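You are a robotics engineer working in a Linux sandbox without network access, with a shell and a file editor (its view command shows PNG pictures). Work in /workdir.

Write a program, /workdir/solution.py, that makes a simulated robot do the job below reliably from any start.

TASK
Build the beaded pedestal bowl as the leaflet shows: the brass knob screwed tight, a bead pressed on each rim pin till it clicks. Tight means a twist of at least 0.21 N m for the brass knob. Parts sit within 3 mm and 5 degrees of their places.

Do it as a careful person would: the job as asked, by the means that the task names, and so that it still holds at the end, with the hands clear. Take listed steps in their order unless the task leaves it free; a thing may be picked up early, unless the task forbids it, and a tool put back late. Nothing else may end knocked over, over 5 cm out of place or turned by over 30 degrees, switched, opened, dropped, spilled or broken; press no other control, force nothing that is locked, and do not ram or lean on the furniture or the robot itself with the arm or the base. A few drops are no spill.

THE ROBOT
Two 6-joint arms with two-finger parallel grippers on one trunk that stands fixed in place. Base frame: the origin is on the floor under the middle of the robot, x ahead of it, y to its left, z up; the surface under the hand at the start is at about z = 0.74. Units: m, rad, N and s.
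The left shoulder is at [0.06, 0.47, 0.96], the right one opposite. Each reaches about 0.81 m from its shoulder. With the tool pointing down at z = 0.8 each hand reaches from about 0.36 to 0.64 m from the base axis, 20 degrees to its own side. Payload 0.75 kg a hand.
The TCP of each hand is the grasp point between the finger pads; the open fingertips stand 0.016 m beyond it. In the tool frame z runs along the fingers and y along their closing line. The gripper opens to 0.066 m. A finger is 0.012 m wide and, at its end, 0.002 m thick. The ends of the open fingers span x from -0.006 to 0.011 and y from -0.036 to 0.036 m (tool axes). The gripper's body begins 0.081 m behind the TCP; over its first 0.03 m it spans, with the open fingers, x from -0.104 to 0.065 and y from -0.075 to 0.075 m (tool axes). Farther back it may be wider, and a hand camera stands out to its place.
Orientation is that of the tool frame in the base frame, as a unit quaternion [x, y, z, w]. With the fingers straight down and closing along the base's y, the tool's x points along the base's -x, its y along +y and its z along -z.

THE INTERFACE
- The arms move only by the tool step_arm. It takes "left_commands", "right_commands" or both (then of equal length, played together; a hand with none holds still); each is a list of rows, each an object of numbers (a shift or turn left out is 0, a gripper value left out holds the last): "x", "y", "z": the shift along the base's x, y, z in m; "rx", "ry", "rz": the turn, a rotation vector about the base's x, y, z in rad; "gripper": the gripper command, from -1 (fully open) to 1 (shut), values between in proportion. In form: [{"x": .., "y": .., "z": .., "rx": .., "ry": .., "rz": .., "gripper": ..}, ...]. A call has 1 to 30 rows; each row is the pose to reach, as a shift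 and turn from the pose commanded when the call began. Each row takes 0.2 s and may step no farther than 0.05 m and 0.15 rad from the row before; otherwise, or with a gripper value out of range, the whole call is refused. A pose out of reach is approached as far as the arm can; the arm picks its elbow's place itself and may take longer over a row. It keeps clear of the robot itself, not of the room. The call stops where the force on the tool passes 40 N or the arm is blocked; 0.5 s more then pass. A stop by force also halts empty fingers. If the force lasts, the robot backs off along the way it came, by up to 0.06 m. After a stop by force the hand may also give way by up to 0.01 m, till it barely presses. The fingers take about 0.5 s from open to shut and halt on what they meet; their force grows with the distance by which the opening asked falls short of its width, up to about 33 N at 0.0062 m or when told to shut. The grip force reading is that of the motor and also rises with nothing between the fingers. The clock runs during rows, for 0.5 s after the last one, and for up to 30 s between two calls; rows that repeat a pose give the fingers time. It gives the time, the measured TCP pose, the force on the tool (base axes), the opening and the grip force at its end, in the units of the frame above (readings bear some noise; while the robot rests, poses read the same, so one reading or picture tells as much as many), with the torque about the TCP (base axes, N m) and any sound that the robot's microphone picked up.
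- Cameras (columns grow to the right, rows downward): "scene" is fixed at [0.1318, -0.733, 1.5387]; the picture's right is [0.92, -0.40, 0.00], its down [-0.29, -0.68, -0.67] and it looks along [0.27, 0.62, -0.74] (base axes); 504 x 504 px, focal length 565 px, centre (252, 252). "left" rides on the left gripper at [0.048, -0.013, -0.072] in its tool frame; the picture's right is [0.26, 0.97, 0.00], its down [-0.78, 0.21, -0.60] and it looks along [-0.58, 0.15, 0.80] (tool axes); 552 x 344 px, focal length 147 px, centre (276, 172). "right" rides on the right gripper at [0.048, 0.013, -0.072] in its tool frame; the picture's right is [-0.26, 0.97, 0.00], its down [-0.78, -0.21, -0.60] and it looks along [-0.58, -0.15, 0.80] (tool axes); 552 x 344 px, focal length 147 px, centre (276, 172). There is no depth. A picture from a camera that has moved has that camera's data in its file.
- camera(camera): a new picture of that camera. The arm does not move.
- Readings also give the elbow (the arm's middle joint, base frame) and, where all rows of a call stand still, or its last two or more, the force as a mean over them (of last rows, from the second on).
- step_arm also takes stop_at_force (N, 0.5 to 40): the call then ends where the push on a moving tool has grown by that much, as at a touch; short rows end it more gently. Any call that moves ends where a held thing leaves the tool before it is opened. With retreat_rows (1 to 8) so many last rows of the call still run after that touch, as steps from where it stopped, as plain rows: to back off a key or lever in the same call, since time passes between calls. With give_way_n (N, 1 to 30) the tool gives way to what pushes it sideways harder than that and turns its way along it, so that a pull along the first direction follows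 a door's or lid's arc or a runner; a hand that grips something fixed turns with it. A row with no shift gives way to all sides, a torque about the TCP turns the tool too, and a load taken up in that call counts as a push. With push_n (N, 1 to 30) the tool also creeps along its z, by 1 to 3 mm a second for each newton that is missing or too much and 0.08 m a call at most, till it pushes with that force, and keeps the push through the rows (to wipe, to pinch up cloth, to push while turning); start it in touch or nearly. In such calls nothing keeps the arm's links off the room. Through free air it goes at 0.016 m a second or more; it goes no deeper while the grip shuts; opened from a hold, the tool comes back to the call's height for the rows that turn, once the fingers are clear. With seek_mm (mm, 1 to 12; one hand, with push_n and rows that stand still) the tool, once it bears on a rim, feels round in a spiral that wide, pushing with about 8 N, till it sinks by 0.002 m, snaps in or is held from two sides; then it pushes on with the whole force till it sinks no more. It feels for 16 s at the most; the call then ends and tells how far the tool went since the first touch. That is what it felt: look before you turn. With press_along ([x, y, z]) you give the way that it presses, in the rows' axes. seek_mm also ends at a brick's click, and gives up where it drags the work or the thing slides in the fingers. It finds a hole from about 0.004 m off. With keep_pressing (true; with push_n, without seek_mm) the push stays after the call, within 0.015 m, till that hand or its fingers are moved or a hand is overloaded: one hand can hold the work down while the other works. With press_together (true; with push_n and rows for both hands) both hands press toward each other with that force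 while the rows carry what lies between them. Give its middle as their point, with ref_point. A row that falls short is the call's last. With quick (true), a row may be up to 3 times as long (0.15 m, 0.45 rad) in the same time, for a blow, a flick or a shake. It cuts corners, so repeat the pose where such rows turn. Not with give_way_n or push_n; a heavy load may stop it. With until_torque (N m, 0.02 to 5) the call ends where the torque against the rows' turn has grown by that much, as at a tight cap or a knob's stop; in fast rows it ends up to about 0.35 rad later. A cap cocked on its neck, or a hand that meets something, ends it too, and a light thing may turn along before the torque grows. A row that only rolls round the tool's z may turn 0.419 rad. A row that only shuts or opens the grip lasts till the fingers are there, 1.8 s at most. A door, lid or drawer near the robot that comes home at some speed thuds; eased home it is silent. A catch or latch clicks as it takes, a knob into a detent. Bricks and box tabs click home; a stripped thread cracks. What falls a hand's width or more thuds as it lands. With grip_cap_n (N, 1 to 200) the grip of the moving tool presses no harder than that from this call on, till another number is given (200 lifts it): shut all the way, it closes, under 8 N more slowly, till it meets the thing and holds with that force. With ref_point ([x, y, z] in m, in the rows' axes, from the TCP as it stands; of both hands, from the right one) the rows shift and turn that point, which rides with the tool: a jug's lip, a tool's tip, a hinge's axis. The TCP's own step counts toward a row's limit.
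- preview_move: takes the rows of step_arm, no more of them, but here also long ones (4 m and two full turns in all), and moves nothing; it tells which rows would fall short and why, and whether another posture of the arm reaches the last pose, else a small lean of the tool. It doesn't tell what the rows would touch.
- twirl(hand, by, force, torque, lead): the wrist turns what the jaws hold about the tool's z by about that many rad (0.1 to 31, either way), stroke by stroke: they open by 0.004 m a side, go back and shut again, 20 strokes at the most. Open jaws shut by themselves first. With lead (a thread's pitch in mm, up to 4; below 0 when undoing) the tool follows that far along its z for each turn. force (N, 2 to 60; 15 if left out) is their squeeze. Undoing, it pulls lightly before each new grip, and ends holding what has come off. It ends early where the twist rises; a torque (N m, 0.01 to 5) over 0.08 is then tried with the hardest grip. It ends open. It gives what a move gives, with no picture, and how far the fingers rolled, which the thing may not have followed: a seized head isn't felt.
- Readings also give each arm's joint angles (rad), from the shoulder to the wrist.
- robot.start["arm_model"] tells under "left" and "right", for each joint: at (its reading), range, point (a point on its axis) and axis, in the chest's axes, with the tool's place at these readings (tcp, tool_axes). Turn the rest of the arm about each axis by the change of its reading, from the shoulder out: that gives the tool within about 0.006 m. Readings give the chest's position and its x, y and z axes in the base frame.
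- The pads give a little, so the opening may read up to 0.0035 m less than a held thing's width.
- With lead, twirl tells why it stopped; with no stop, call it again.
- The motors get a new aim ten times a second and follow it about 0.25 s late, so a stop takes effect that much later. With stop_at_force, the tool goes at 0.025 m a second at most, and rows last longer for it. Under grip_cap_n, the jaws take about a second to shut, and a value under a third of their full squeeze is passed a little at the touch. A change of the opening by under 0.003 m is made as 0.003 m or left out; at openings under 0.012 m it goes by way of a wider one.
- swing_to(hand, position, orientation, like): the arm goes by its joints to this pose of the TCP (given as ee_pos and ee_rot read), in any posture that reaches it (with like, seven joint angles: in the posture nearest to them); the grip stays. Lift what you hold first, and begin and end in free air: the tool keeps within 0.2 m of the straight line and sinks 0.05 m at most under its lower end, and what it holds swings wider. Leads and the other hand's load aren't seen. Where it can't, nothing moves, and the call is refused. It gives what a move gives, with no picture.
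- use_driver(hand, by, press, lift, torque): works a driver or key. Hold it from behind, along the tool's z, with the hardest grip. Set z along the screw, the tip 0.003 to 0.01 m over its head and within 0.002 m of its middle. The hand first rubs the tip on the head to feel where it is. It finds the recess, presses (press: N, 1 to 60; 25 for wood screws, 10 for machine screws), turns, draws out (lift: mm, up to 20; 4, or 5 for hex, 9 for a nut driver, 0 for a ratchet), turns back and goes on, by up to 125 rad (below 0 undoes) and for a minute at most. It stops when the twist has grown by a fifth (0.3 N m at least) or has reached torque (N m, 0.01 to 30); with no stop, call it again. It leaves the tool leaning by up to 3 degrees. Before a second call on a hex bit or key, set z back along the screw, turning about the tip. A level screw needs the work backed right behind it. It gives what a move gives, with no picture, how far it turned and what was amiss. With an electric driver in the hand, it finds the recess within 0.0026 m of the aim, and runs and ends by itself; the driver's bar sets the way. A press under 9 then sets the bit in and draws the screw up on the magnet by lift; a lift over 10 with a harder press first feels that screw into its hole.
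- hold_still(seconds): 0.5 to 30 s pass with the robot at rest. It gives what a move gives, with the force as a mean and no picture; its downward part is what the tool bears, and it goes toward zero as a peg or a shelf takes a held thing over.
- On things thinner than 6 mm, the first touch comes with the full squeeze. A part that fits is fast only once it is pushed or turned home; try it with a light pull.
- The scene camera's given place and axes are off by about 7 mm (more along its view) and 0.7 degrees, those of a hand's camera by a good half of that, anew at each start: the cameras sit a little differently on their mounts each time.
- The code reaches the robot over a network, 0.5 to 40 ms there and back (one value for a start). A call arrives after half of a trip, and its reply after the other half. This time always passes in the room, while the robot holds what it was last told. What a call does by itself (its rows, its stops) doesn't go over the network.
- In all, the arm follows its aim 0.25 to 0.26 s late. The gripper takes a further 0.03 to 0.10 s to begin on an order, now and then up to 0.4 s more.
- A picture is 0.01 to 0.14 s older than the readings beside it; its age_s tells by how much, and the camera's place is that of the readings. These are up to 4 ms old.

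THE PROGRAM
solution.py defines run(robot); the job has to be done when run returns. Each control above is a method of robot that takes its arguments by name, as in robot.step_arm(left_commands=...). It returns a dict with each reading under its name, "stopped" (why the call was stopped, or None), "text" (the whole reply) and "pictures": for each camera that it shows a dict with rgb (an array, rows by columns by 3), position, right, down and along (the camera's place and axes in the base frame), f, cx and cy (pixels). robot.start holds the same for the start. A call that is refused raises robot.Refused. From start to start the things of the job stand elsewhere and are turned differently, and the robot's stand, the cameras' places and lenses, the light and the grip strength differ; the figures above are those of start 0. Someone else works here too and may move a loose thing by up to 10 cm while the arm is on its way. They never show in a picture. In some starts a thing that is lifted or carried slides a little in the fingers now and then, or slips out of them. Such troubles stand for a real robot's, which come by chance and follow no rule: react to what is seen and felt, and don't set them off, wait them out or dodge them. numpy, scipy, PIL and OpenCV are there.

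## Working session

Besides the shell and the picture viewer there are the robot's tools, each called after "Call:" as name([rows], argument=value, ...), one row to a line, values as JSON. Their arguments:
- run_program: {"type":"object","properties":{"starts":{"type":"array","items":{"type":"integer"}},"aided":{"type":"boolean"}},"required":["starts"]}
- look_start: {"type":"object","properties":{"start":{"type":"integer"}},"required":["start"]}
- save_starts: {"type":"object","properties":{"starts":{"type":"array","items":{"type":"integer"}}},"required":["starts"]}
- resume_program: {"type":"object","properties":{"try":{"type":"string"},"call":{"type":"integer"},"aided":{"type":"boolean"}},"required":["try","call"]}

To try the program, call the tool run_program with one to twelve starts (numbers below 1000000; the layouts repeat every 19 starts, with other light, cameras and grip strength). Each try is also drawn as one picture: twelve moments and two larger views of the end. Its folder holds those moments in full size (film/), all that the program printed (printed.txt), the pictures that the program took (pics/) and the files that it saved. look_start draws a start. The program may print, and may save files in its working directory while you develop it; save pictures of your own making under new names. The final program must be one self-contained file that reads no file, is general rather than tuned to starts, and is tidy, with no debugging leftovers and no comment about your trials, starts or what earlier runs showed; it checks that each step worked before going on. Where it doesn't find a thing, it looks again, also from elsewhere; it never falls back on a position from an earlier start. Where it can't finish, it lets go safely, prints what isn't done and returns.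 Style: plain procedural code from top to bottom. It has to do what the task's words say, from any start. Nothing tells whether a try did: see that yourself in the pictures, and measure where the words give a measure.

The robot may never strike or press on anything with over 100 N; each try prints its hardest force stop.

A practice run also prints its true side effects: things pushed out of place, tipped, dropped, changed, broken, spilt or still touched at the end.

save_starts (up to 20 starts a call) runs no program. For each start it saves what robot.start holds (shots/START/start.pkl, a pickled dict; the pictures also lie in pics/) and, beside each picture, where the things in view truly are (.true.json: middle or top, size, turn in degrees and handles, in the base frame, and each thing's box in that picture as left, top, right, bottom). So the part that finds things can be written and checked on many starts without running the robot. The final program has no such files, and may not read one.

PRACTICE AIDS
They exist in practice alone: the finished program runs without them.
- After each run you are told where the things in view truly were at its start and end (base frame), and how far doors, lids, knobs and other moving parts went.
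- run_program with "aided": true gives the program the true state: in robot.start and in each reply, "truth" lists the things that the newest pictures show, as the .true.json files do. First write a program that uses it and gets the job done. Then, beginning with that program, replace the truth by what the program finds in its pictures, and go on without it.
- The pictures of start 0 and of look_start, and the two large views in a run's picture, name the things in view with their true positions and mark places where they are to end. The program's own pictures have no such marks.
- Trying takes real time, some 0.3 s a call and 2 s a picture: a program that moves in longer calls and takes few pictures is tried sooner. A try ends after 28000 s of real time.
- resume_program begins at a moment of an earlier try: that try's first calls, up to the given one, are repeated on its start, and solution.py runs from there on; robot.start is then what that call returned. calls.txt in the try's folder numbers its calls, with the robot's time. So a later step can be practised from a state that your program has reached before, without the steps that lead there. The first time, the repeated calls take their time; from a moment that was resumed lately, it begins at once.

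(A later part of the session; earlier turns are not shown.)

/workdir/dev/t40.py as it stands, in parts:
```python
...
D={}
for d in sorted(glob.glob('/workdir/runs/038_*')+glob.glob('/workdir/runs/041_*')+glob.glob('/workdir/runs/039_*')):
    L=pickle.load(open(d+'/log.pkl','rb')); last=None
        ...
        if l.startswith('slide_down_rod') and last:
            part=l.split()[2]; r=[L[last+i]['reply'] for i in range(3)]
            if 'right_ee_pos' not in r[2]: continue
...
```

Call:
run_program(starts=[205,209,210,101,100,300,301,302,303,304])

```text
start 205: the program ran to its end; ended at 1083 s after 680 calls; force stops 0; side effects: none; picture: runs/043_start205/film.png
truly, at the start (base frame, m): marble plinth middle [0.455, -0.15, 0.801], turned -90.0 degrees; flared foot middle [0.32, -0.025, 0.772], turned -90.0 degrees; wooden collar middle [0.305, -0.12, 0.759], turned -90.0 degrees; fluted dish middle [0.456, 0.105, 0.781], turned -90.0 degrees; brass knob middle [0.305, -0.2, 0.756], turned -90.0 degrees; rim bead middle [0.314, -0.29, 0.766], turned -90.0 degrees; rim bead middle [0.314, -0.342, 0.766], turned -90.0 degrees; rim bead middle [0.314, -0.394, 0.766], turned -90.0 degrees; rim bead middle [0.313, -0.446, 0.766], turned -90.0 degrees; rim bead middle [0.384, -0.29, 0.766], turned -90.0 degrees; rim bead middle [0.384, -0.342, 0.766], turned -90.0 degrees; rim bead middle [0.384, -0.394, 0.766], turned -90.0 degrees; rim bead middle [0.383, -0.446, 0.766], turned -90.0 degrees; rim bead middle [0.454, -0.29, 0.766], turned -90.0 degrees; rim bead middle [0.454, -0.342, 0.766], turned -90.0 degrees; rim bead middle [0.454, -0.394, 0.766], turned -90.0 degrees
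truly, at the end (base frame, m): marble plinth middle [0.455, -0.156, 0.801], turned -95.0 degrees; flared foot middle [0.455, -0.155, 0.79], turned -95.0 degrees; wooden collar middle [0.455, -0.155, 0.829], turned -96.0 degrees; fluted dish middle [0.455, -0.155, 0.877], turned -94.0 degrees; brass knob middle [0.455, -0.156, 0.856], turned -70.0 degrees; rim bead middle [0.384, -0.19, 0.909], turned -94.0 degrees; rim bead middle [0.42, -0.084, 0.909], turned -153.0 degrees; rim bead middle [0.449, -0.234, 0.909], turned -95.0 degrees; rim bead middle [0.489, -0.226, 0.909], turned -75.0 degrees; rim bead middle [0.389, -0.111, 0.909], turned -123.0 degrees; rim bead middle [0.526, -0.12, 0.909], turned -109.0 degrees; rim bead middle [0.46, -0.076, 0.909], turned -138.0 degrees; rim bead middle [0.52, -0.199, 0.909], turned -119.0 degrees; rim bead middle [0.411, -0.22, 0.909], turned -30.0 degrees; rim bead middle [0.499, -0.089, 0.909], turned -169.0 degrees; rim bead middle [0.376, -0.149, 0.909], turned -93.0 degrees
Done.
wall 1800 cpu 67

start 209: the program ran to its end; ended at 975 s after 631 calls; force stops 0; side effects: none; picture: runs/043_start209/film.png
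truly, at the start (base frame, m): marble plinth middle [0.453, -0.147, 0.801], turned -90.0 degrees; flared foot middle [0.318, -0.022, 0.772], turned -90.0 degrees; wooden collar middle [0.303, -0.117, 0.759], turned -90.0 degrees; fluted dish middle [0.453, 0.108, 0.781], turned -90.0 degrees; brass knob middle [0.303, -0.197, 0.756], turned -90.0 degrees; rim bead middle [0.313, -0.287, 0.766], turned -90.0 degrees; rim bead middle [0.313, -0.339, 0.766], turned -90.0 degrees; rim bead middle [0.313, -0.391, 0.766], turned -90.0 degrees; rim bead middle [0.313, -0.443, 0.766], turned -90.0 degrees; rim bead middle [0.383, -0.287, 0.766], turned -90.0 degrees; rim bead middle [0.383, -0.339, 0.766], turned -90.0 degrees; rim bead middle [0.383, -0.391, 0.766], turned -90.0 degrees; rim bead middle [0.383, -0.443, 0.766], turned -90.0 degrees; rim bead middle [0.453, -0.287, 0.766], turned -90.0 degrees; rim bead middle [0.453, -0.339, 0.766], turned -90.0 degrees; rim bead middle [0.453, -0.391, 0.766], turned -90.0 degrees
truly, at the end (base frame, m): marble plinth middle [0.453, -0.15, 0.801], turned -92.0 degrees; flared foot middle [0.453, -0.15, 0.79], turned -92.0 degrees; wooden collar middle [0.453, -0.15, 0.829], turned -94.0 degrees; fluted dish middle [0.452, -0.15, 0.877], turned -93.0 degrees; brass knob middle [0.453, -0.15, 0.856], turned -67.0 degrees; rim bead middle [0.382, -0.185, 0.909], turned -91.0 degrees; rim bead middle [0.417, -0.079, 0.909], turned -151.0 degrees; rim bead middle [0.447, -0.229, 0.909], turned -91.0 degrees; rim bead middle [0.531, -0.155, 0.909], turned -152.0 degrees; rim bead middle [0.487, -0.221, 0.909], turned -61.0 degrees; rim bead middle [0.386, -0.106, 0.909], turned -122.0 degrees; rim bead middle [0.523,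 -0.115, 0.909], turned -105.0 degrees; rim bead middle [0.457, -0.071, 0.909], turned -139.0 degrees; rim bead middle [0.518, -0.194, 0.909], turned -118.0 degrees; rim bead middle [0.409, -0.216, 0.909], turned -33.0 degrees; rim bead middle [0.496, -0.084, 0.909], turned -177.0 degrees
Done.
wall 1740 cpu 65

start 210: the program ran to its end; ended at 1037 s after 665 calls; force stops 0; side effects: none; picture: runs/043_start210/film.png
truly, at the start (base frame, m): marble plinth middle [0.453, -0.147, 0.801], turned -90.0 degrees; flared foot middle [0.318, -0.022, 0.772], turned -90.0 degrees; wooden collar middle [0.303, -0.117, 0.759], turned -90.0 degrees; fluted dish middle [0.453, 0.108, 0.781], turned -90.0 degrees; brass knob middle [0.303, -0.197, 0.756], turned -90.0 degrees; rim bead middle [0.313, -0.287, 0.766], turned -90.0 degrees; rim bead middle [0.313, -0.339, 0.766], turned -90.0 degrees; rim bead middle [0.313, -0.391, 0.766], turned -90.0 degrees; rim bead middle [0.313, -0.443, 0.766], turned -90.0 degrees; rim bead middle [0.383, -0.287, 0.766], turned -90.0 degrees; rim bead middle [0.383, -0.339, 0.766], turned -90.0 degrees; rim bead middle [0.383, -0.391, 0.766], turned -90.0 degrees; rim bead middle [0.383, -0.443, 0.766], turned -90.0 degrees; rim bead middle [0.453, -0.287, 0.766], turned -90.0 degrees; rim bead middle [0.453, -0.339, 0.766], turned -90.0 degrees; rim bead middle [0.453, -0.391, 0.766], turned -90.0 degrees
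truly, at the end (base frame, m): marble plinth middle [0.452, -0.151, 0.801], turned -93.0 degrees; flared foot middle [0.452, -0.151, 0.79], turned -92.0 degrees; wooden collar middle [0.452, -0.151, 0.829], turned -93.0 degrees; fluted dish middle [0.452, -0.151, 0.877], turned -94.0 degrees; brass knob middle [0.452, -0.151, 0.856], turned -24.0 degrees; rim bead middle [0.381, -0.186, 0.909], turned -93.0 degrees; rim bead middle [0.417, -0.08, 0.909], turned -153.0 degrees; rim bead middle [0.446, -0.23, 0.909], turned -93.0 degrees; rim bead middle [0.531, -0.157, 0.909], turned -170.0 degrees; rim bead middle [0.487, -0.222, 0.909], turned -62.0 degrees; rim bead middle [0.387, -0.107, 0.909], turned -122.0 degrees; rim bead middle [0.523, -0.117, 0.909], turned -107.0 degrees; rim bead middle [0.458, -0.073, 0.909], turned -138.0 degrees; rim bead middle [0.517, -0.196, 0.909], turned -122.0 degrees; rim bead middle [0.408, -0.217, 0.909], turned -31.0 degrees; rim bead middle [0.496, -0.086, 0.909], turned 176.0 degrees
Done.
wall 1651 cpu 69

start 101: the program ran to its end; ended at 1066 s after 679 calls; force stops 0; side effects: none; picture: runs/043_start101/film.png
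truly, at the start (base frame, m): marble plinth middle [0.453, -0.147, 0.801], turned -90.0 degrees; flared foot middle [0.318, -0.022, 0.772], turned -90.0 degrees; wooden collar middle [0.303, -0.117, 0.759], turned -90.0 degrees; fluted dish middle [0.453, 0.108, 0.781], turned -90.0 degrees; brass knob middle [0.303, -0.197, 0.756], turned -90.0 degrees; rim bead middle [0.313, -0.287, 0.766], turned -90.0 degrees; rim bead middle [0.313, -0.339, 0.766], turned -90.0 degrees; rim bead middle [0.313, -0.391, 0.766], turned -90.0 degrees; rim bead middle [0.313, -0.443, 0.766], turned -90.0 degrees; rim bead middle [0.383, -0.287, 0.766], turned -90.0 degrees; rim bead middle [0.383, -0.339, 0.766], turned -90.0 degrees; rim bead middle [0.383, -0.391, 0.766], turned -90.0 degrees; rim bead middle [0.383, -0.443, 0.766], turned -90.0 degrees; rim bead middle [0.453, -0.287, 0.766], turned -90.0 degrees; rim bead middle [0.453, -0.339, 0.766], turned -90.0 degrees; rim bead middle [0.453, -0.391, 0.766], turned -90.0 degrees
truly, at the end (base frame, m): marble plinth middle [0.453, -0.152, 0.801], turned -94.0 degrees; flared foot middle [0.453, -0.151, 0.79], turned -94.0 degrees; fluted dish middle [0.453, -0.151, 0.877], turned -94.0 degrees; brass knob middle [0.453, -0.152, 0.856], turned -68.0 degrees; rim bead middle [0.382, -0.186, 0.909], turned -91.0 degrees; rim bead middle [0.418, -0.08, 0.909], turned -151.0 degrees; rim bead middle [0.447, -0.23, 0.909], turned -93.0 degrees; rim bead middle [0.532, -0.156, 0.909], turned -147.0 degrees; rim bead middle [0.487, -0.222, 0.909], turned -60.0 degrees; rim bead middle [0.387, -0.107, 0.909], turned -121.0 degrees; rim bead middle [0.524, -0.116, 0.909], turned -105.0 degrees; rim bead middle [0.458, -0.072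, 0.909], turned -135.0 degrees; rim bead middle [0.518, -0.195, 0.909], turned -122.0 degrees; rim bead middle [0.409, -0.216, 0.909], turned -29.0 degrees; rim bead middle [0.497, -0.085, 0.909], turned 178.0 degrees; rim bead middle [0.374, -0.145, 0.909], turned -89.0 degrees
Done.
wall 1835 cpu 65

start 100: the program ran to its end; ended at 1035 s after 679 calls; force stops 0; side effects: none; picture: runs/043_start100/film.png
truly, at the start (base frame, m): marble plinth middle [0.453, -0.147, 0.801], turned -90.0 degrees; flared foot middle [0.318, -0.022, 0.772], turned -90.0 degrees; wooden collar middle [0.303, -0.117, 0.759], turned -90.0 degrees; fluted dish middle [0.453, 0.108, 0.781], turned -90.0 degrees; brass knob middle [0.303, -0.197, 0.756], turned -90.0 degrees; rim bead middle [0.313, -0.287, 0.766], turned -90.0 degrees; rim bead middle [0.313, -0.339, 0.766], turned -90.0 degrees; rim bead middle [0.313, -0.391, 0.766], turned -90.0 degrees; rim bead middle [0.313, -0.443, 0.766], turned -90.0 degrees; rim bead middle [0.383, -0.287, 0.766], turned -90.0 degrees; rim bead middle [0.383, -0.339, 0.766], turned -90.0 degrees; rim bead middle [0.383, -0.391, 0.766], turned -90.0 degrees; rim bead middle [0.383, -0.443, 0.766], turned -90.0 degrees; rim bead middle [0.453, -0.287, 0.766], turned -90.0 degrees; rim bead middle [0.453, -0.339, 0.766], turned -90.0 degrees; rim bead middle [0.453, -0.391, 0.766], turned -90.0 degrees
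truly, at the end (base frame, m): marble plinth middle [0.452, -0.15, 0.801], turned -91.0 degrees; flared foot middle [0.452, -0.149, 0.79], turned -91.0 degrees; wooden collar middle [0.452, -0.149, 0.829], turned -92.0 degrees; fluted dish middle [0.452, -0.149, 0.877], turned -92.0 degrees; brass knob middle [0.452, -0.15, 0.856], turned -62.0 degrees; rim bead middle [0.382, -0.186, 0.909], turned -90.0 degrees; rim bead middle [0.415, -0.079, 0.909], turned 150.0 degrees; rim bead middle [0.449, -0.228, 0.909], turned -91.0 degrees; rim bead middle [0.531, -0.152, 0.909], turned -150.0 degrees; rim bead middle [0.489, -0.219, 0.909], turned -59.0 degrees; rim bead middle [0.385, -0.107, 0.909], turned -121.0 degrees; rim bead middle [0.522, -0.112, 0.909], turned -105.0 degrees; rim bead middle [0.455, -0.07, 0.909], turned -132.0 degrees; rim bead middle [0.519, -0.191, 0.909], turned -135.0 degrees; rim bead middle [0.41, -0.216, 0.909], turned -30.0 degrees; rim bead middle [0.494, -0.082, 0.909], turned 179.0 degrees
Done.
wall 1816 cpu 67

start 300: the program ran to its end; ended at 1075 s after 666 calls; force stops 0; side effects: none; picture: runs/043_start300/film.png
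truly, at the start (base frame, m): marble plinth middle [0.455, -0.15, 0.801], turned -90.0 degrees; flared foot middle [0.32, -0.025, 0.772], turned -90.0 degrees; wooden collar middle [0.305, -0.12, 0.759], turned -90.0 degrees; fluted dish middle [0.456, 0.105, 0.781], turned -90.0 degrees; brass knob middle [0.305, -0.2, 0.756], turned -90.0 degrees; rim bead middle [0.314, -0.29, 0.766], turned -90.0 degrees; rim bead middle [0.314, -0.342, 0.766], turned -90.0 degrees; rim bead middle [0.314, -0.394, 0.766], turned -90.0 degrees; rim bead middle [0.313, -0.446, 0.766], turned -90.0 degrees; rim bead middle [0.384, -0.29, 0.766], turned -90.0 degrees; rim bead middle [0.384, -0.342, 0.766], turned -90.0 degrees; rim bead middle [0.384, -0.394, 0.766], turned -90.0 degrees; rim bead middle [0.383, -0.446, 0.766], turned -90.0 degrees; rim bead middle [0.454, -0.29, 0.766], turned -90.0 degrees; rim bead middle [0.454, -0.342, 0.766], turned -90.0 degrees; rim bead middle [0.454, -0.394, 0.766], turned -90.0 degrees
truly, at the end (base frame, m): marble plinth middle [0.457, -0.152, 0.801], turned -93.0 degrees; flared foot middle [0.457, -0.152, 0.79], turned -92.0 degrees; wooden collar middle [0.457, -0.152, 0.829], turned -93.0 degrees; fluted dish middle [0.456, -0.153, 0.877], turned -93.0 degrees; brass knob middle [0.457, -0.152, 0.856], turned -69.0 degrees; rim bead middle [0.386, -0.188, 0.909], turned -95.0 degrees; rim bead middle [0.421, -0.082, 0.909], turned 148.0 degrees; rim bead middle [0.452, -0.232, 0.909], turned -90.0 degrees; rim bead middle [0.535, -0.157, 0.909], turned -152.0 degrees; rim bead middle [0.492, -0.223, 0.909], turned -76.0 degrees; rim bead middle [0.39, -0.109, 0.909], turned -119.0 degrees; rim bead middle [0.527, -0.117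, 0.909], turned -106.0 degrees; rim bead middle [0.461, -0.074, 0.909], turned -136.0 degrees; rim bead middle [0.523, -0.196, 0.909], turned -135.0 degrees; rim bead middle [0.413, -0.219, 0.909], turned -31.0 degrees; rim bead middle [0.5, -0.087, 0.909], turned -180.0 degrees
Done.
wall 1831 cpu 68

start 301: the program ran to its end; ended at 1061 s after 672 calls; force stops 0; side effects: none; picture: runs/043_start301/film.png
truly, at the start (base frame, m): marble plinth middle [0.457, -0.158, 0.801], turned -90.0 degrees; flared foot middle [0.322, -0.032, 0.772], turned -90.0 degrees; wooden collar middle [0.307, -0.127, 0.759], turned -90.0 degrees; fluted dish middle [0.458, 0.097, 0.781], turned -90.0 degrees; brass knob middle [0.307, -0.207, 0.756], turned -90.0 degrees; rim bead middle [0.316, -0.297, 0.766], turned -90.0 degrees; rim bead middle [0.316, -0.349, 0.766], turned -90.0 degrees; rim bead middle [0.316, -0.401, 0.766], turned -90.0 degrees; rim bead middle [0.315, -0.453, 0.766], turned -90.0 degrees; rim bead middle [0.386, -0.297, 0.766], turned -90.0 degrees; rim bead middle [0.386, -0.349, 0.766], turned -90.0 degrees; rim bead middle [0.386, -0.401, 0.766], turned -90.0 degrees; rim bead middle [0.385, -0.453, 0.766], turned -90.0 degrees; rim bead middle [0.456, -0.298, 0.766], turned -90.0 degrees; rim bead middle [0.456, -0.35, 0.766], turned -90.0 degrees; rim bead middle [0.456, -0.402, 0.766], turned -90.0 degrees
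truly, at the end (base frame, m): marble plinth middle [0.455, -0.158, 0.801], turned -91.0 degrees; flared foot middle [0.455, -0.158, 0.79], turned -91.0 degrees; wooden collar middle [0.455, -0.159, 0.829], turned -90.0 degrees; fluted dish middle [0.455, -0.159, 0.877], turned -90.0 degrees; brass knob middle [0.455, -0.158, 0.856], turned -64.0 degrees; rim bead middle [0.387, -0.199, 0.909], turned -92.0 degrees; rim bead middle [0.416, -0.091, 0.909], turned -149.0 degrees; rim bead middle [0.455, -0.238, 0.909], turned -90.0 degrees; rim bead middle [0.534, -0.159, 0.909], turned -151.0 degrees; rim bead middle [0.495, -0.227, 0.909], turned -60.0 degrees; rim bead middle [0.387, -0.12, 0.909], turned -105.0 degrees; rim bead middle [0.524, -0.12, 0.909], turned -104.0 degrees; rim bead middle [0.455, -0.08, 0.909], turned -119.0 degrees; rim bead middle [0.524, -0.199, 0.909], turned -121.0 degrees; rim bead middle [0.416, -0.228, 0.909], turned -32.0 degrees; rim bead middle [0.495, -0.091, 0.909], turned -164.0 degrees
Done.
wall 1824 cpu 65

start 302: the program ran to its end; ended at 1070 s after 684 calls; force stops 0; side effects: none; picture: runs/043_start302/film.png
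truly, at the start (base frame, m): marble plinth middle [0.453, -0.147, 0.801], turned -90.0 degrees; flared foot middle [0.318, -0.022, 0.772], turned -90.0 degrees; wooden collar middle [0.303, -0.117, 0.759], turned -90.0 degrees; fluted dish middle [0.453, 0.108, 0.781], turned -90.0 degrees; brass knob middle [0.303, -0.197, 0.756], turned -90.0 degrees; rim bead middle [0.313, -0.287, 0.766], turned -90.0 degrees; rim bead middle [0.313, -0.339, 0.766], turned -90.0 degrees; rim bead middle [0.313, -0.391, 0.766], turned -90.0 degrees; rim bead middle [0.313, -0.443, 0.766], turned -90.0 degrees; rim bead middle [0.383, -0.287, 0.766], turned -90.0 degrees; rim bead middle [0.383, -0.339, 0.766], turned -90.0 degrees; rim bead middle [0.383, -0.391, 0.766], turned -90.0 degrees; rim bead middle [0.383, -0.443, 0.766], turned -90.0 degrees; rim bead middle [0.453, -0.287, 0.766], turned -90.0 degrees; rim bead middle [0.453, -0.339, 0.766], turned -90.0 degrees; rim bead middle [0.453, -0.391, 0.766], turned -90.0 degrees
truly, at the end (base frame, m): marble plinth middle [0.453, -0.148, 0.801], turned -90.0 degrees; flared foot middle [0.453, -0.148, 0.79], turned -90.0 degrees; wooden collar middle [0.453, -0.148, 0.829], turned -90.0 degrees; fluted dish middle [0.454, -0.147, 0.877], turned -91.0 degrees; brass knob middle [0.453, -0.148, 0.856], turned -66.0 degrees; rim bead middle [0.384, -0.185, 0.909], turned -91.0 degrees; rim bead middle [0.416, -0.078, 0.909], turned 152.0 degrees; rim bead middle [0.532, -0.149, 0.909], turned -162.0 degrees; rim bead middle [0.491, -0.217, 0.909], turned -60.0 degrees; rim bead middle [0.386, -0.106, 0.909], turned -120.0 degrees; rim bead middle [0.523, -0.11, 0.909], turned -104.0 degrees; rim bead middle [0.455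, -0.068, 0.909], turned -150.0 degrees; rim bead middle [0.521, -0.189, 0.909], turned -106.0 degrees; rim bead middle [0.412, -0.215, 0.909], turned -28.0 degrees; rim bead middle [0.495, -0.08, 0.909], turned 180.0 degrees; rim bead middle [0.375, -0.145, 0.909], turned -92.0 degrees
Done.
wall 1777 cpu 65

start 303: the program ran to its end; ended at 1087 s after 695 calls; force stops 0; side effects: none; picture: runs/043_start303/film.png
truly, at the start (base frame, m): marble plinth middle [0.453, -0.147, 0.801], turned -90.0 degrees; flared foot middle [0.318, -0.022, 0.772], turned -90.0 degrees; wooden collar middle [0.303, -0.117, 0.759], turned -90.0 degrees; fluted dish middle [0.453, 0.108, 0.781], turned -90.0 degrees; brass knob middle [0.303, -0.197, 0.756], turned -90.0 degrees; rim bead middle [0.313, -0.287, 0.766], turned -90.0 degrees; rim bead middle [0.313, -0.339, 0.766], turned -90.0 degrees; rim bead middle [0.313, -0.391, 0.766], turned -90.0 degrees; rim bead middle [0.313, -0.443, 0.766], turned -90.0 degrees; rim bead middle [0.383, -0.287, 0.766], turned -90.0 degrees; rim bead middle [0.383, -0.339, 0.766], turned -90.0 degrees; rim bead middle [0.383, -0.391, 0.766], turned -90.0 degrees; rim bead middle [0.383, -0.443, 0.766], turned -90.0 degrees; rim bead middle [0.453, -0.287, 0.766], turned -90.0 degrees; rim bead middle [0.453, -0.339, 0.766], turned -90.0 degrees; rim bead middle [0.453, -0.391, 0.766], turned -90.0 degrees
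truly, at the end (base frame, m): marble plinth middle [0.452, -0.148, 0.801], turned -92.0 degrees; flared foot middle [0.452, -0.148, 0.79], turned -92.0 degrees; wooden collar middle [0.452, -0.149, 0.829], turned -92.0 degrees; fluted dish middle [0.451, -0.149, 0.877], turned -95.0 degrees; brass knob middle [0.452, -0.148, 0.856], turned -70.0 degrees; rim bead middle [0.38, -0.182, 0.909], turned -92.0 degrees; rim bead middle [0.417, -0.077, 0.909], turned 151.0 degrees; rim bead middle [0.445, -0.227, 0.909], turned -95.0 degrees; rim bead middle [0.53, -0.155, 0.909], turned -152.0 degrees; rim bead middle [0.485, -0.22, 0.909], turned -78.0 degrees; rim bead middle [0.386, -0.104, 0.909], turned -120.0 degrees; rim bead middle [0.523, -0.115, 0.909], turned -105.0 degrees; rim bead middle [0.458, -0.07, 0.909], turned -135.0 degrees; rim bead middle [0.516, -0.194, 0.909], turned -135.0 degrees; rim bead middle [0.406, -0.214, 0.909], turned -33.0 degrees; rim bead middle [0.496, -0.084, 0.909], turned 165.0 degrees
Done.
wall 1850 cpu 65

start 304: the program ran to its end; ended at 1118 s after 716 calls; force stops 1, the hardest at 40 N; side effects: none; picture: runs/043_start304/film.png
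truly, at the start (base frame, m): marble plinth middle [0.453, -0.147, 0.801], turned -90.0 degrees; flared foot middle [0.318, -0.022, 0.772], turned -90.0 degrees; wooden collar middle [0.303, -0.117, 0.759], turned -90.0 degrees; fluted dish middle [0.453, 0.108, 0.781], turned -90.0 degrees; brass knob middle [0.303, -0.197, 0.756], turned -90.0 degrees; rim bead middle [0.313, -0.287, 0.766], turned -90.0 degrees; rim bead middle [0.313, -0.339, 0.766], turned -90.0 degrees; rim bead middle [0.313, -0.391, 0.766], turned -90.0 degrees; rim bead middle [0.313, -0.443, 0.766], turned -90.0 degrees; rim bead middle [0.383, -0.287, 0.766], turned -90.0 degrees; rim bead middle [0.383, -0.339, 0.766], turned -90.0 degrees; rim bead middle [0.383, -0.391, 0.766], turned -90.0 degrees; rim bead middle [0.383, -0.443, 0.766], turned -90.0 degrees; rim bead middle [0.453, -0.287, 0.766], turned -90.0 degrees; rim bead middle [0.453, -0.339, 0.766], turned -90.0 degrees; rim bead middle [0.453, -0.391, 0.766], turned -90.0 degrees
truly, at the end (base frame, m): marble plinth middle [0.452, -0.148, 0.801], turned -91.0 degrees; flared foot middle [0.452, -0.148, 0.79], turned -95.0 degrees; wooden collar middle [0.452, -0.147, 0.829], turned -91.0 degrees; fluted dish middle [0.452, -0.148, 0.877], turned -92.0 degrees; brass knob middle [0.452, -0.148, 0.856], turned -67.0 degrees; rim bead middle [0.383, -0.186, 0.909], turned -88.0 degrees; rim bead middle [0.415, -0.079, 0.909], turned 150.0 degrees; rim bead middle [0.45, -0.227, 0.909], turned -91.0 degrees; rim bead middle [0.531, -0.151, 0.909], turned -165.0 degrees; rim bead middle [0.49, -0.218, 0.909], turned -61.0 degrees; rim bead middle [0.385, -0.107, 0.909], turned -121.0 degrees; rim bead middle [0.522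, -0.111, 0.909], turned -100.0 degrees; rim bead middle [0.455, -0.069, 0.909], turned -133.0 degrees; rim bead middle [0.519, -0.19, 0.909], turned -138.0 degrees; rim bead middle [0.411, -0.215, 0.909], turned -32.0 degrees; rim bead middle [0.494, -0.081, 0.909], turned -178.0 degrees
Done.
wall 1891 cpu 69
```

```bash
cd /workdir; python dev/sum.py 043 | cut -c1-200; sed -i "s#runs/038_\*')+glob.glob('/workdir/runs/041_\*')+glob.glob('/workdir/runs/039_\*#runs/043_*#" dev/t40.py; sed -i "s#r=\[L\[last+i\]\['reply'\] for i in range(3)\]#r=[L[last+i]['reply'] for i in (-1,1,2)]#" dev/t40.py; python dev/t40.py; grep -E "plan_grip knob|^stroke|^tighten|confirm knob" runs/043_start210/trace.txt | cut -c1-220
```

```text
== 043_start100
  bead d[0.9 0.4 0.8] T[ -0.6 -0.8 -13.6]
  bead d[0.6 0.1 0.9] T[-0.7 -0.2 -7.3]
  bead d[1.  0.2 0.7] T[ -0.4 -0.6 -10.6]
  bead d[0.6 0.1 1.1] T[-0.5 -0.3 -9.3]
  snaps [14.1, 9.0, 13.4, 16.8, 10.4, 13.6, 17.4, 21.5, 13.9, 14.1, 19.0, 10.4] withstands ['0.25', '0.30'] ['wall 1816']
== 043_start101
  foot d[0.9 0.1 0.7] T[ 0. 0.4 -8.5]
  bead d[0.3 0.2 0.9] T[-0.9 -0.5 -9.9]
  bead d[0.4 0.4 1. ] T[ -0.2 -0.8 -10.2]
  snaps [21.2, 20.9, 20.9, 15.9, 13.3, 8.0, 15.5, 11.9, 21.5, 17.2, 12.5, 13.1] withstands ['0.37'] ['wall 1835']
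== 043_start205
  foot d[0.5 0.1 0.9] T[ 0.2 0.5 -7.2]
  dish d[1.2 0.9 0.5] T[-0.3 -0.2 -5.1]
  bead d[1.  0.1 0.8] T[ -2.2 -1.1 -13.5]
  bead d[0.3 0.1 0.9] T[ -0.7 -0.7 -12.5]
  snaps [13.7, 21.9, 15.6, 22.4, 12.1, 18.7, 18.1, 16.9, 15.3, 11.9, 10.9, 14.0] withstands ['0.37'] ['wall 1800']
== 043_start209
  dish d[0.8 0.8 1.1] T[-0.1 0.9 -8.5]
  bead d[2.8 0.4 1.6] T[-0.2 -1.3 -6.3]
  bead d[0.9 0.3 0.6] T[ -1. -0.2 -10.1]
  bead d[0.9 0.1 0.5] T[ -0.1 -0.7 -11.1]
  bead d[1.2 0.1 0.5] T[-0.9 -0.8 -9.4]
  bead d[1.6 1.2 1.2] T[-1.1 -1. -9.4]
  snaps [14.7, 11.0, 19.8, 19.1, 15.9, 18.1, 17.0, 13.7, 19.3, 21.8, 15.7, 13.9] withstands ['0.33'] ['wall 1740']
== 043_start210
  collar d[0.6 2.  0.5] T[-0.3 -0.1 -6.4]
  confirm knob False p [-100.8  -48.4   -0. ] tilt [-0.  0.] sw -0.09 out 0.33 ring nan pins nan n 24 #120
  places_round knob [-100.  -50.    0.] -> [[-137, -114, 0]] #130
  fit_any_way 3 views centre [-135.9 -115.1   11.4] axis [-0.02 -0.    1.  ] sw -0.38 out 0.95 ring nan pins nan n 206 #140
  search [('knob', array([-135.9, -115.1,   11. ]), array([0., 0., 1.]))] #140
  bead d[0.7 0.3 1.8] T[-0.9 0.2 -8.4]
  bead d[0.2 0.2 0.8] T[-0.3 -1.1 -9.2]
  bead d[0.4 0.1 0.9] T[-0.1 -0.7 -9.5]
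  bead d[0.3 0.1 0.9] T[-0.3 -0.7 -8.5]
  bead d[0.2 0.2 0.9] T[ -0.2 -0.7 -10.8]
  snaps [17.6, 17.5, 14.4, 16.3, 23.3, 6.7, 14.1, 16.7, 15.5, 13.4, 19.1, 17.9] withstands ['0.39'] ['wall 1651']
== 043_start300
  collar d[0.4 0.1 0.9] T[-0.1 -0.1 -6.3]
  bead d[0.7 0.4 0.9] T[-0.3 -0.8 -9.5]
  bead d[2.8 0.2 1.2] T[-0.9 0.6 -5.8]
  bead d[0.1 0.3 0.8] T[ -0.7 -0.4 -12.6]
  snaps [14.5, 22.1, 15.2, 19.5, 8.7, 16.5, 3.6, 15.9, 25.7, 21.4, 11.9, 8.7] withstands ['0.38'] ['wall 1831']
== 043_start301
  foot d[1.3 0.1 1.1] T[-0.1 0.7 -9.1]
  dish d[0.2 0.2 0.9] T[-0.6 0.2 -6. ]
  bead d[0.3 0.4 0.9] T[ -0.9 -0.3 -11. ]
  bead d[0.9 0.2 0.4] T[ -1. -0.1 -13. ]
  bead d[0.5 0.2 0.8] T[ -0.5 -0.8 -10.1]
  bead d[0.4 0.2 0.8] T[-0.4 -0.4 -8.7]
  bead d[0.6 0.4 0.9] T[ -0.4 -0.1 -11.2]
  snaps [18.9, 11.2, 20.8, 20.9, 16.1, 19.1, 13.9, 20.5, 22.2, 13.5, 14.6, 9.7] withstands ['0.34'] ['wall 1824']
== 043_start302
  bead d[0.7 0.2 0.8] T[ -0.7 -0.5 -13.2]
  bead d[0.1 0.4 1. ] T[ 0.4 -0.1 -13.2]
  snaps [14.7, 18.1, 14.8, 6.9, 15.9, 16.2, 8.2, 14.8, 14.3, 13.7, 20.1, 11.2] withstands ['0.35'] ['wall 1777']
== 043_start303
  bead d[0.7 0.1 0.9] T[ -0.7 0.2 -10.1]
  snaps [9.0, 20.7, 24.4, 16.8, 16.0, 21.4, 14.3, 20.6, 26.0, 17.6, 7.5, 18.8] withstands ['0.36'] ['wall 1850']
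== 043_start304
  confirm foot False p [-80.1 123.3  -0. ] tilt [ 0. -0.] sw -0.12 out 0.20 ring 0.19 pins nan n 16 #29
  places_round foot [-80. 123.   0.] -> [[-27, 104, 0]] #37
  fit_any_way 3 views centre [-26.9 103.2  44.8] axis [ 0. -0.  1.] sw -0.35 out 1.00 ring 0.75 pins nan n 252 #46
  search [('foot', array([-26.9, 103.2,  45. ]), array([0., 0., 1.]))] #46
  dish d[0.2 0.3 1.3] T[ 0.2 1. -7.8]
  !! stopped in row 1 (right hand): the force on the tool passed its limit at 40 N (the readings are from after the stop); the commanded pose is now the measured one None tcp [ 49.2  -0.3 116.6] w 26.
  bead d[0.4 0.6 1.2] T[ -0.7 -1. -13. ]
  bead d[0.3 0.2 0.8] T[-0.9 -0.2 -6.9]
  snaps [18.1, 19.4, 13.1, 29.8, 12.2, 22.6, 27.8, 18.0, 23.7, 12.2, 15.4, 12.3] withstands ['0.27', '0.39'] ['wall 1891']
foot 10
  mean [  0.1   0.2   0.3   0.3 -30.2   0.3   0.3 -38.1  -1.5  -1.6   2.6  -0.1   2.3   3.6  -0.1   3.5]
  sd   [0.2 0.2 0.4 0.3 2.2 0.4 0.4 2.2 1.1 1.1 1.9 0.6 0.7 0.9 0.5 1. ]
collar 10
  mean [ -0.3   0.1   0.4   0.1 -25.3   0.5   0.1 -33.   -0.5  -0.6   2.4  -0.1   2.9   1.4  -0.1   3.4]
  sd   [0.2 0.1 0.5 0.3 3.3 0.5 0.3 2.9 0.5 0.6 1.5 0.4 0.5 1.7 0.5 2. ]
dish 10
  mean [-0.2  0.2  0.2 -0.2 -1.   0.3  0.1 -7.1 -1.3 -1.6  4.   0.6 -1.9  0.4  0.1  1.7]
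  sd   [0.3 0.7 0.5 0.4 1.8 1.  0.4 2.3 0.4 0.2 4.3 0.6 2.3 2.  1.  0.9]
plan_grip knob lean [-0. -0.] yaw 168 #116
confirm knob False p [-100.8  -48.4   -0. ] tilt [-0.  0.] sw -0.09 out 0.33 ring nan pins nan n 24 #120
plan_grip knob lean [ 0. -0.] yaw 120 #140
confirm knob True p [-136.  -115.1   -0. ] tilt [ 0. -0.] sw -0.21 out 0.93 ring nan pins nan n 67 #143
confirm knob True p [-136.  -115.1   -0. ] tilt [-0. -0.] sw -0.20 out 1.00 ring nan pins nan n 69 #145
stroke False q6 2.39 T [-0.18, 0.16, 0.03] tcp [ 50.6  -1.9 127.1] w 27.0 F [4.4, 5.8, 11.6]  #167
stroke False q6 2.39 T [0.24, -0.18, 0.06] tcp [ 50.3  -1.9 125.6] w 26.6 F [1.4, 1.4, 11.0]  #176
stroke False q6 2.40 T [-0.11, 0.25, -0.04] tcp [ 50.   -2.  124.9] w 26.6 F [5.3, 4.3, 11.5]  #185
stroke False q6 2.39 T [-0.01, 0.06, 0.0] tcp [ 49.9  -1.7 124.5] w 27.0 F [2.2, 2.8, 10.1]  #194
stroke False q6 2.39 T [-0.14, 0.25, 0.05] tcp [ 49.6  -1.7 122.8] w 27.0 F [7.3, 5.3, 10.6]  #203
stroke False q6 2.39 T [-0.05, 0.02, 0.0] tcp [ 49.7  -1.7 122.4] w 26.6 F [3.3, 4.0, 10.6]  #213
stroke False q6 2.39 T [0.0, 0.0, 0.0] tcp [ 49.8  -1.5 122.1] w 27.0 F [0.7, 0.7, 10.4]  #223
stroke True q6 1.65 T [0.02, -0.09, -0.32] tcp [ 50.2  -1.2 120.3] w 26.6 F [0.0, 0.9, 0.9] STOP #232
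tighten 0.39 [0.0, 0.07, 0.15, 0.16, 0.14, 0.25, 0.29, 0.36, 0.42] tcp [ 46.5   0.4 120.8] w 26.6 F [-0.9, -0.9, 6.8]  #252
```

```bash
cd /workdir && cat dev/final.sh && ls dev && wc -l dev/p*.py
```

```text
#!/bin/bash
cd /workdir; cat dev/p[1-5]_*.py | grep -v '^ *checkpoint(' | sed 's/\[:NBEADS\]//' > solution.py; python -m py_compile solution.py; grep -c . solution.py
003_start2.pkl
003_start2c.pkl
003_start6.pkl
003_start6c.pkl
a.txt
a10.py
a11.py
a12.py
a13.py
a2.py
a3.py
a4.py
a5.py
a6.py
a7.py
a8.py
a9.py
ap.txt
b.txt
bak031
bak038
bak041
bak042
base.py
before_wrap.txt
build.sh
common.py
d32.pkl
dd
e10.py
e11.py
e12.py
e13.py
e14.py
e15.py
e16.py
e17.py
e18.py
e2.py
e3.py
e4.py
e5.py
e6.py
e7.py
e8.py
e9.py
final.sh
final042.txt
g.py
grid0.py
grid1.py
inject.py
k.py
lag.py
lv.py
old_p4.txt
p1_core.py
p2_vision.py
p3_plan.py
p4_find.py
p4_prev.txt
p5_job.py
plan.txt
pool0.pkl
pool1.pkl
probe.py
reach.pkl
replay.py
rp.py
sol038.py
sol040.py
sum.py
t1.py
t10.py
t11.py
t12.py
t13.py
t14.py
t15.py
t16.py
t17.py
t18.py
t19.py
t2.py
t20.py
t21.py
t22.py
t23.py
t24.py
t25.py
t26.py
t27.py
t28.py
t29.py
t3.py
t30.pkl
t30.py
t31.py
t32.py
t33.py
t34.py
t35.py
t36.py
t37.py
t38.py
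t39.py
t4.py
t40.py
t5.py
t6.py
t7.py
t8.py
t9.py
tl.py
view.py
wrap.py
  500 dev/p1_core.py
  282 dev/p2_vision.py
  191 dev/p3_plan.py
  231 dev/p4_find.py
  346 dev/p5_job.py
   12 dev/probe.py
 1562 total
```

```bash
cd /workdir && cat dev/tl.py; ls runs | tail -30; grep -n -i "force\|stop" runs/043_start304/trace.txt | head -40
```

```text
import sys; from view import *
L=load(sys.argv[1]); a,b=int(sys.argv[2]),int(sys.argv[3])
np.set_printoptions(suppress=True,linewidth=220,precision=3)
for i in range(a,min(b+1,len(L))):
    e=L[i]; r=e.get('reply',{})
    rows=e['args'].get('right_commands')
    d='' if not rows else 'n=%d last=%s'%(len(rows),np.array([rows[-1].get(k,0) for k in 'x y z rx ry rz gripper'.split()]))
    print(i,e['call'],d,{k:v for k,v in e['args'].items() if k not in('right_commands','camera','position','orientation','like')},'t',r.get('time'),r.get('right_ee_pos'),r.get('right_joint angles'),'w',r.get('right_gripper_width'),'F',r.get('right_force'),r.get('stopped') or '',r.get('heard',''),e.get('refused',''))
041_start104
041_start105
041_start106
041_start107
041_start108
041_start109
041_start110
041_start111
042_start200
042_start201
042_start202
042_start203
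042_start204
042_start205
042_start206
042_start207
042_start208
042_start209
042_start210
042_start211
043_start100
043_start101
043_start205
043_start209
043_start210
043_start300
043_start301
043_start302
043_start303
043_start304
82:   !! stopped in row 6 (right hand): the torque grew by the amount asked; the commanded pose is now the measured one None tcp [ 51.4  -1.7 120.1] w 26.8 F [-4.1, -3.6, -0.7] STOP #232
83:stroke True q6 1.67 T [0.16, -0.17, -0.2] tcp [ 51.4  -1.7 120.1] w 26.8 F [-4.1, -3.6, -0.7] STOP #232
86:   !! stopped in row 3 (right hand): the torque grew by the amount asked; the commanded pose is now the measured one None tcp [ 43.3   3.7 119.1] w 26.8 F [-4.3, -3.8, -0.9] STOP #260
87:stroke True q6 -1.86 T [0.2, -0.11, -0.12] tcp [ 43.3   3.7 119.1] w 26.8 F [-4.3, -3.8, -0.9] STOP #260
89:   !! stopped in row 1 (right hand): the force on the tool passed its limit at 40 N (the readings are from after the stop); the commanded pose is now the measured one None tcp [ 49.2  -0.3 116.6] w 26.8 F [2.6, 3.0, 2.9] STOP #278
```

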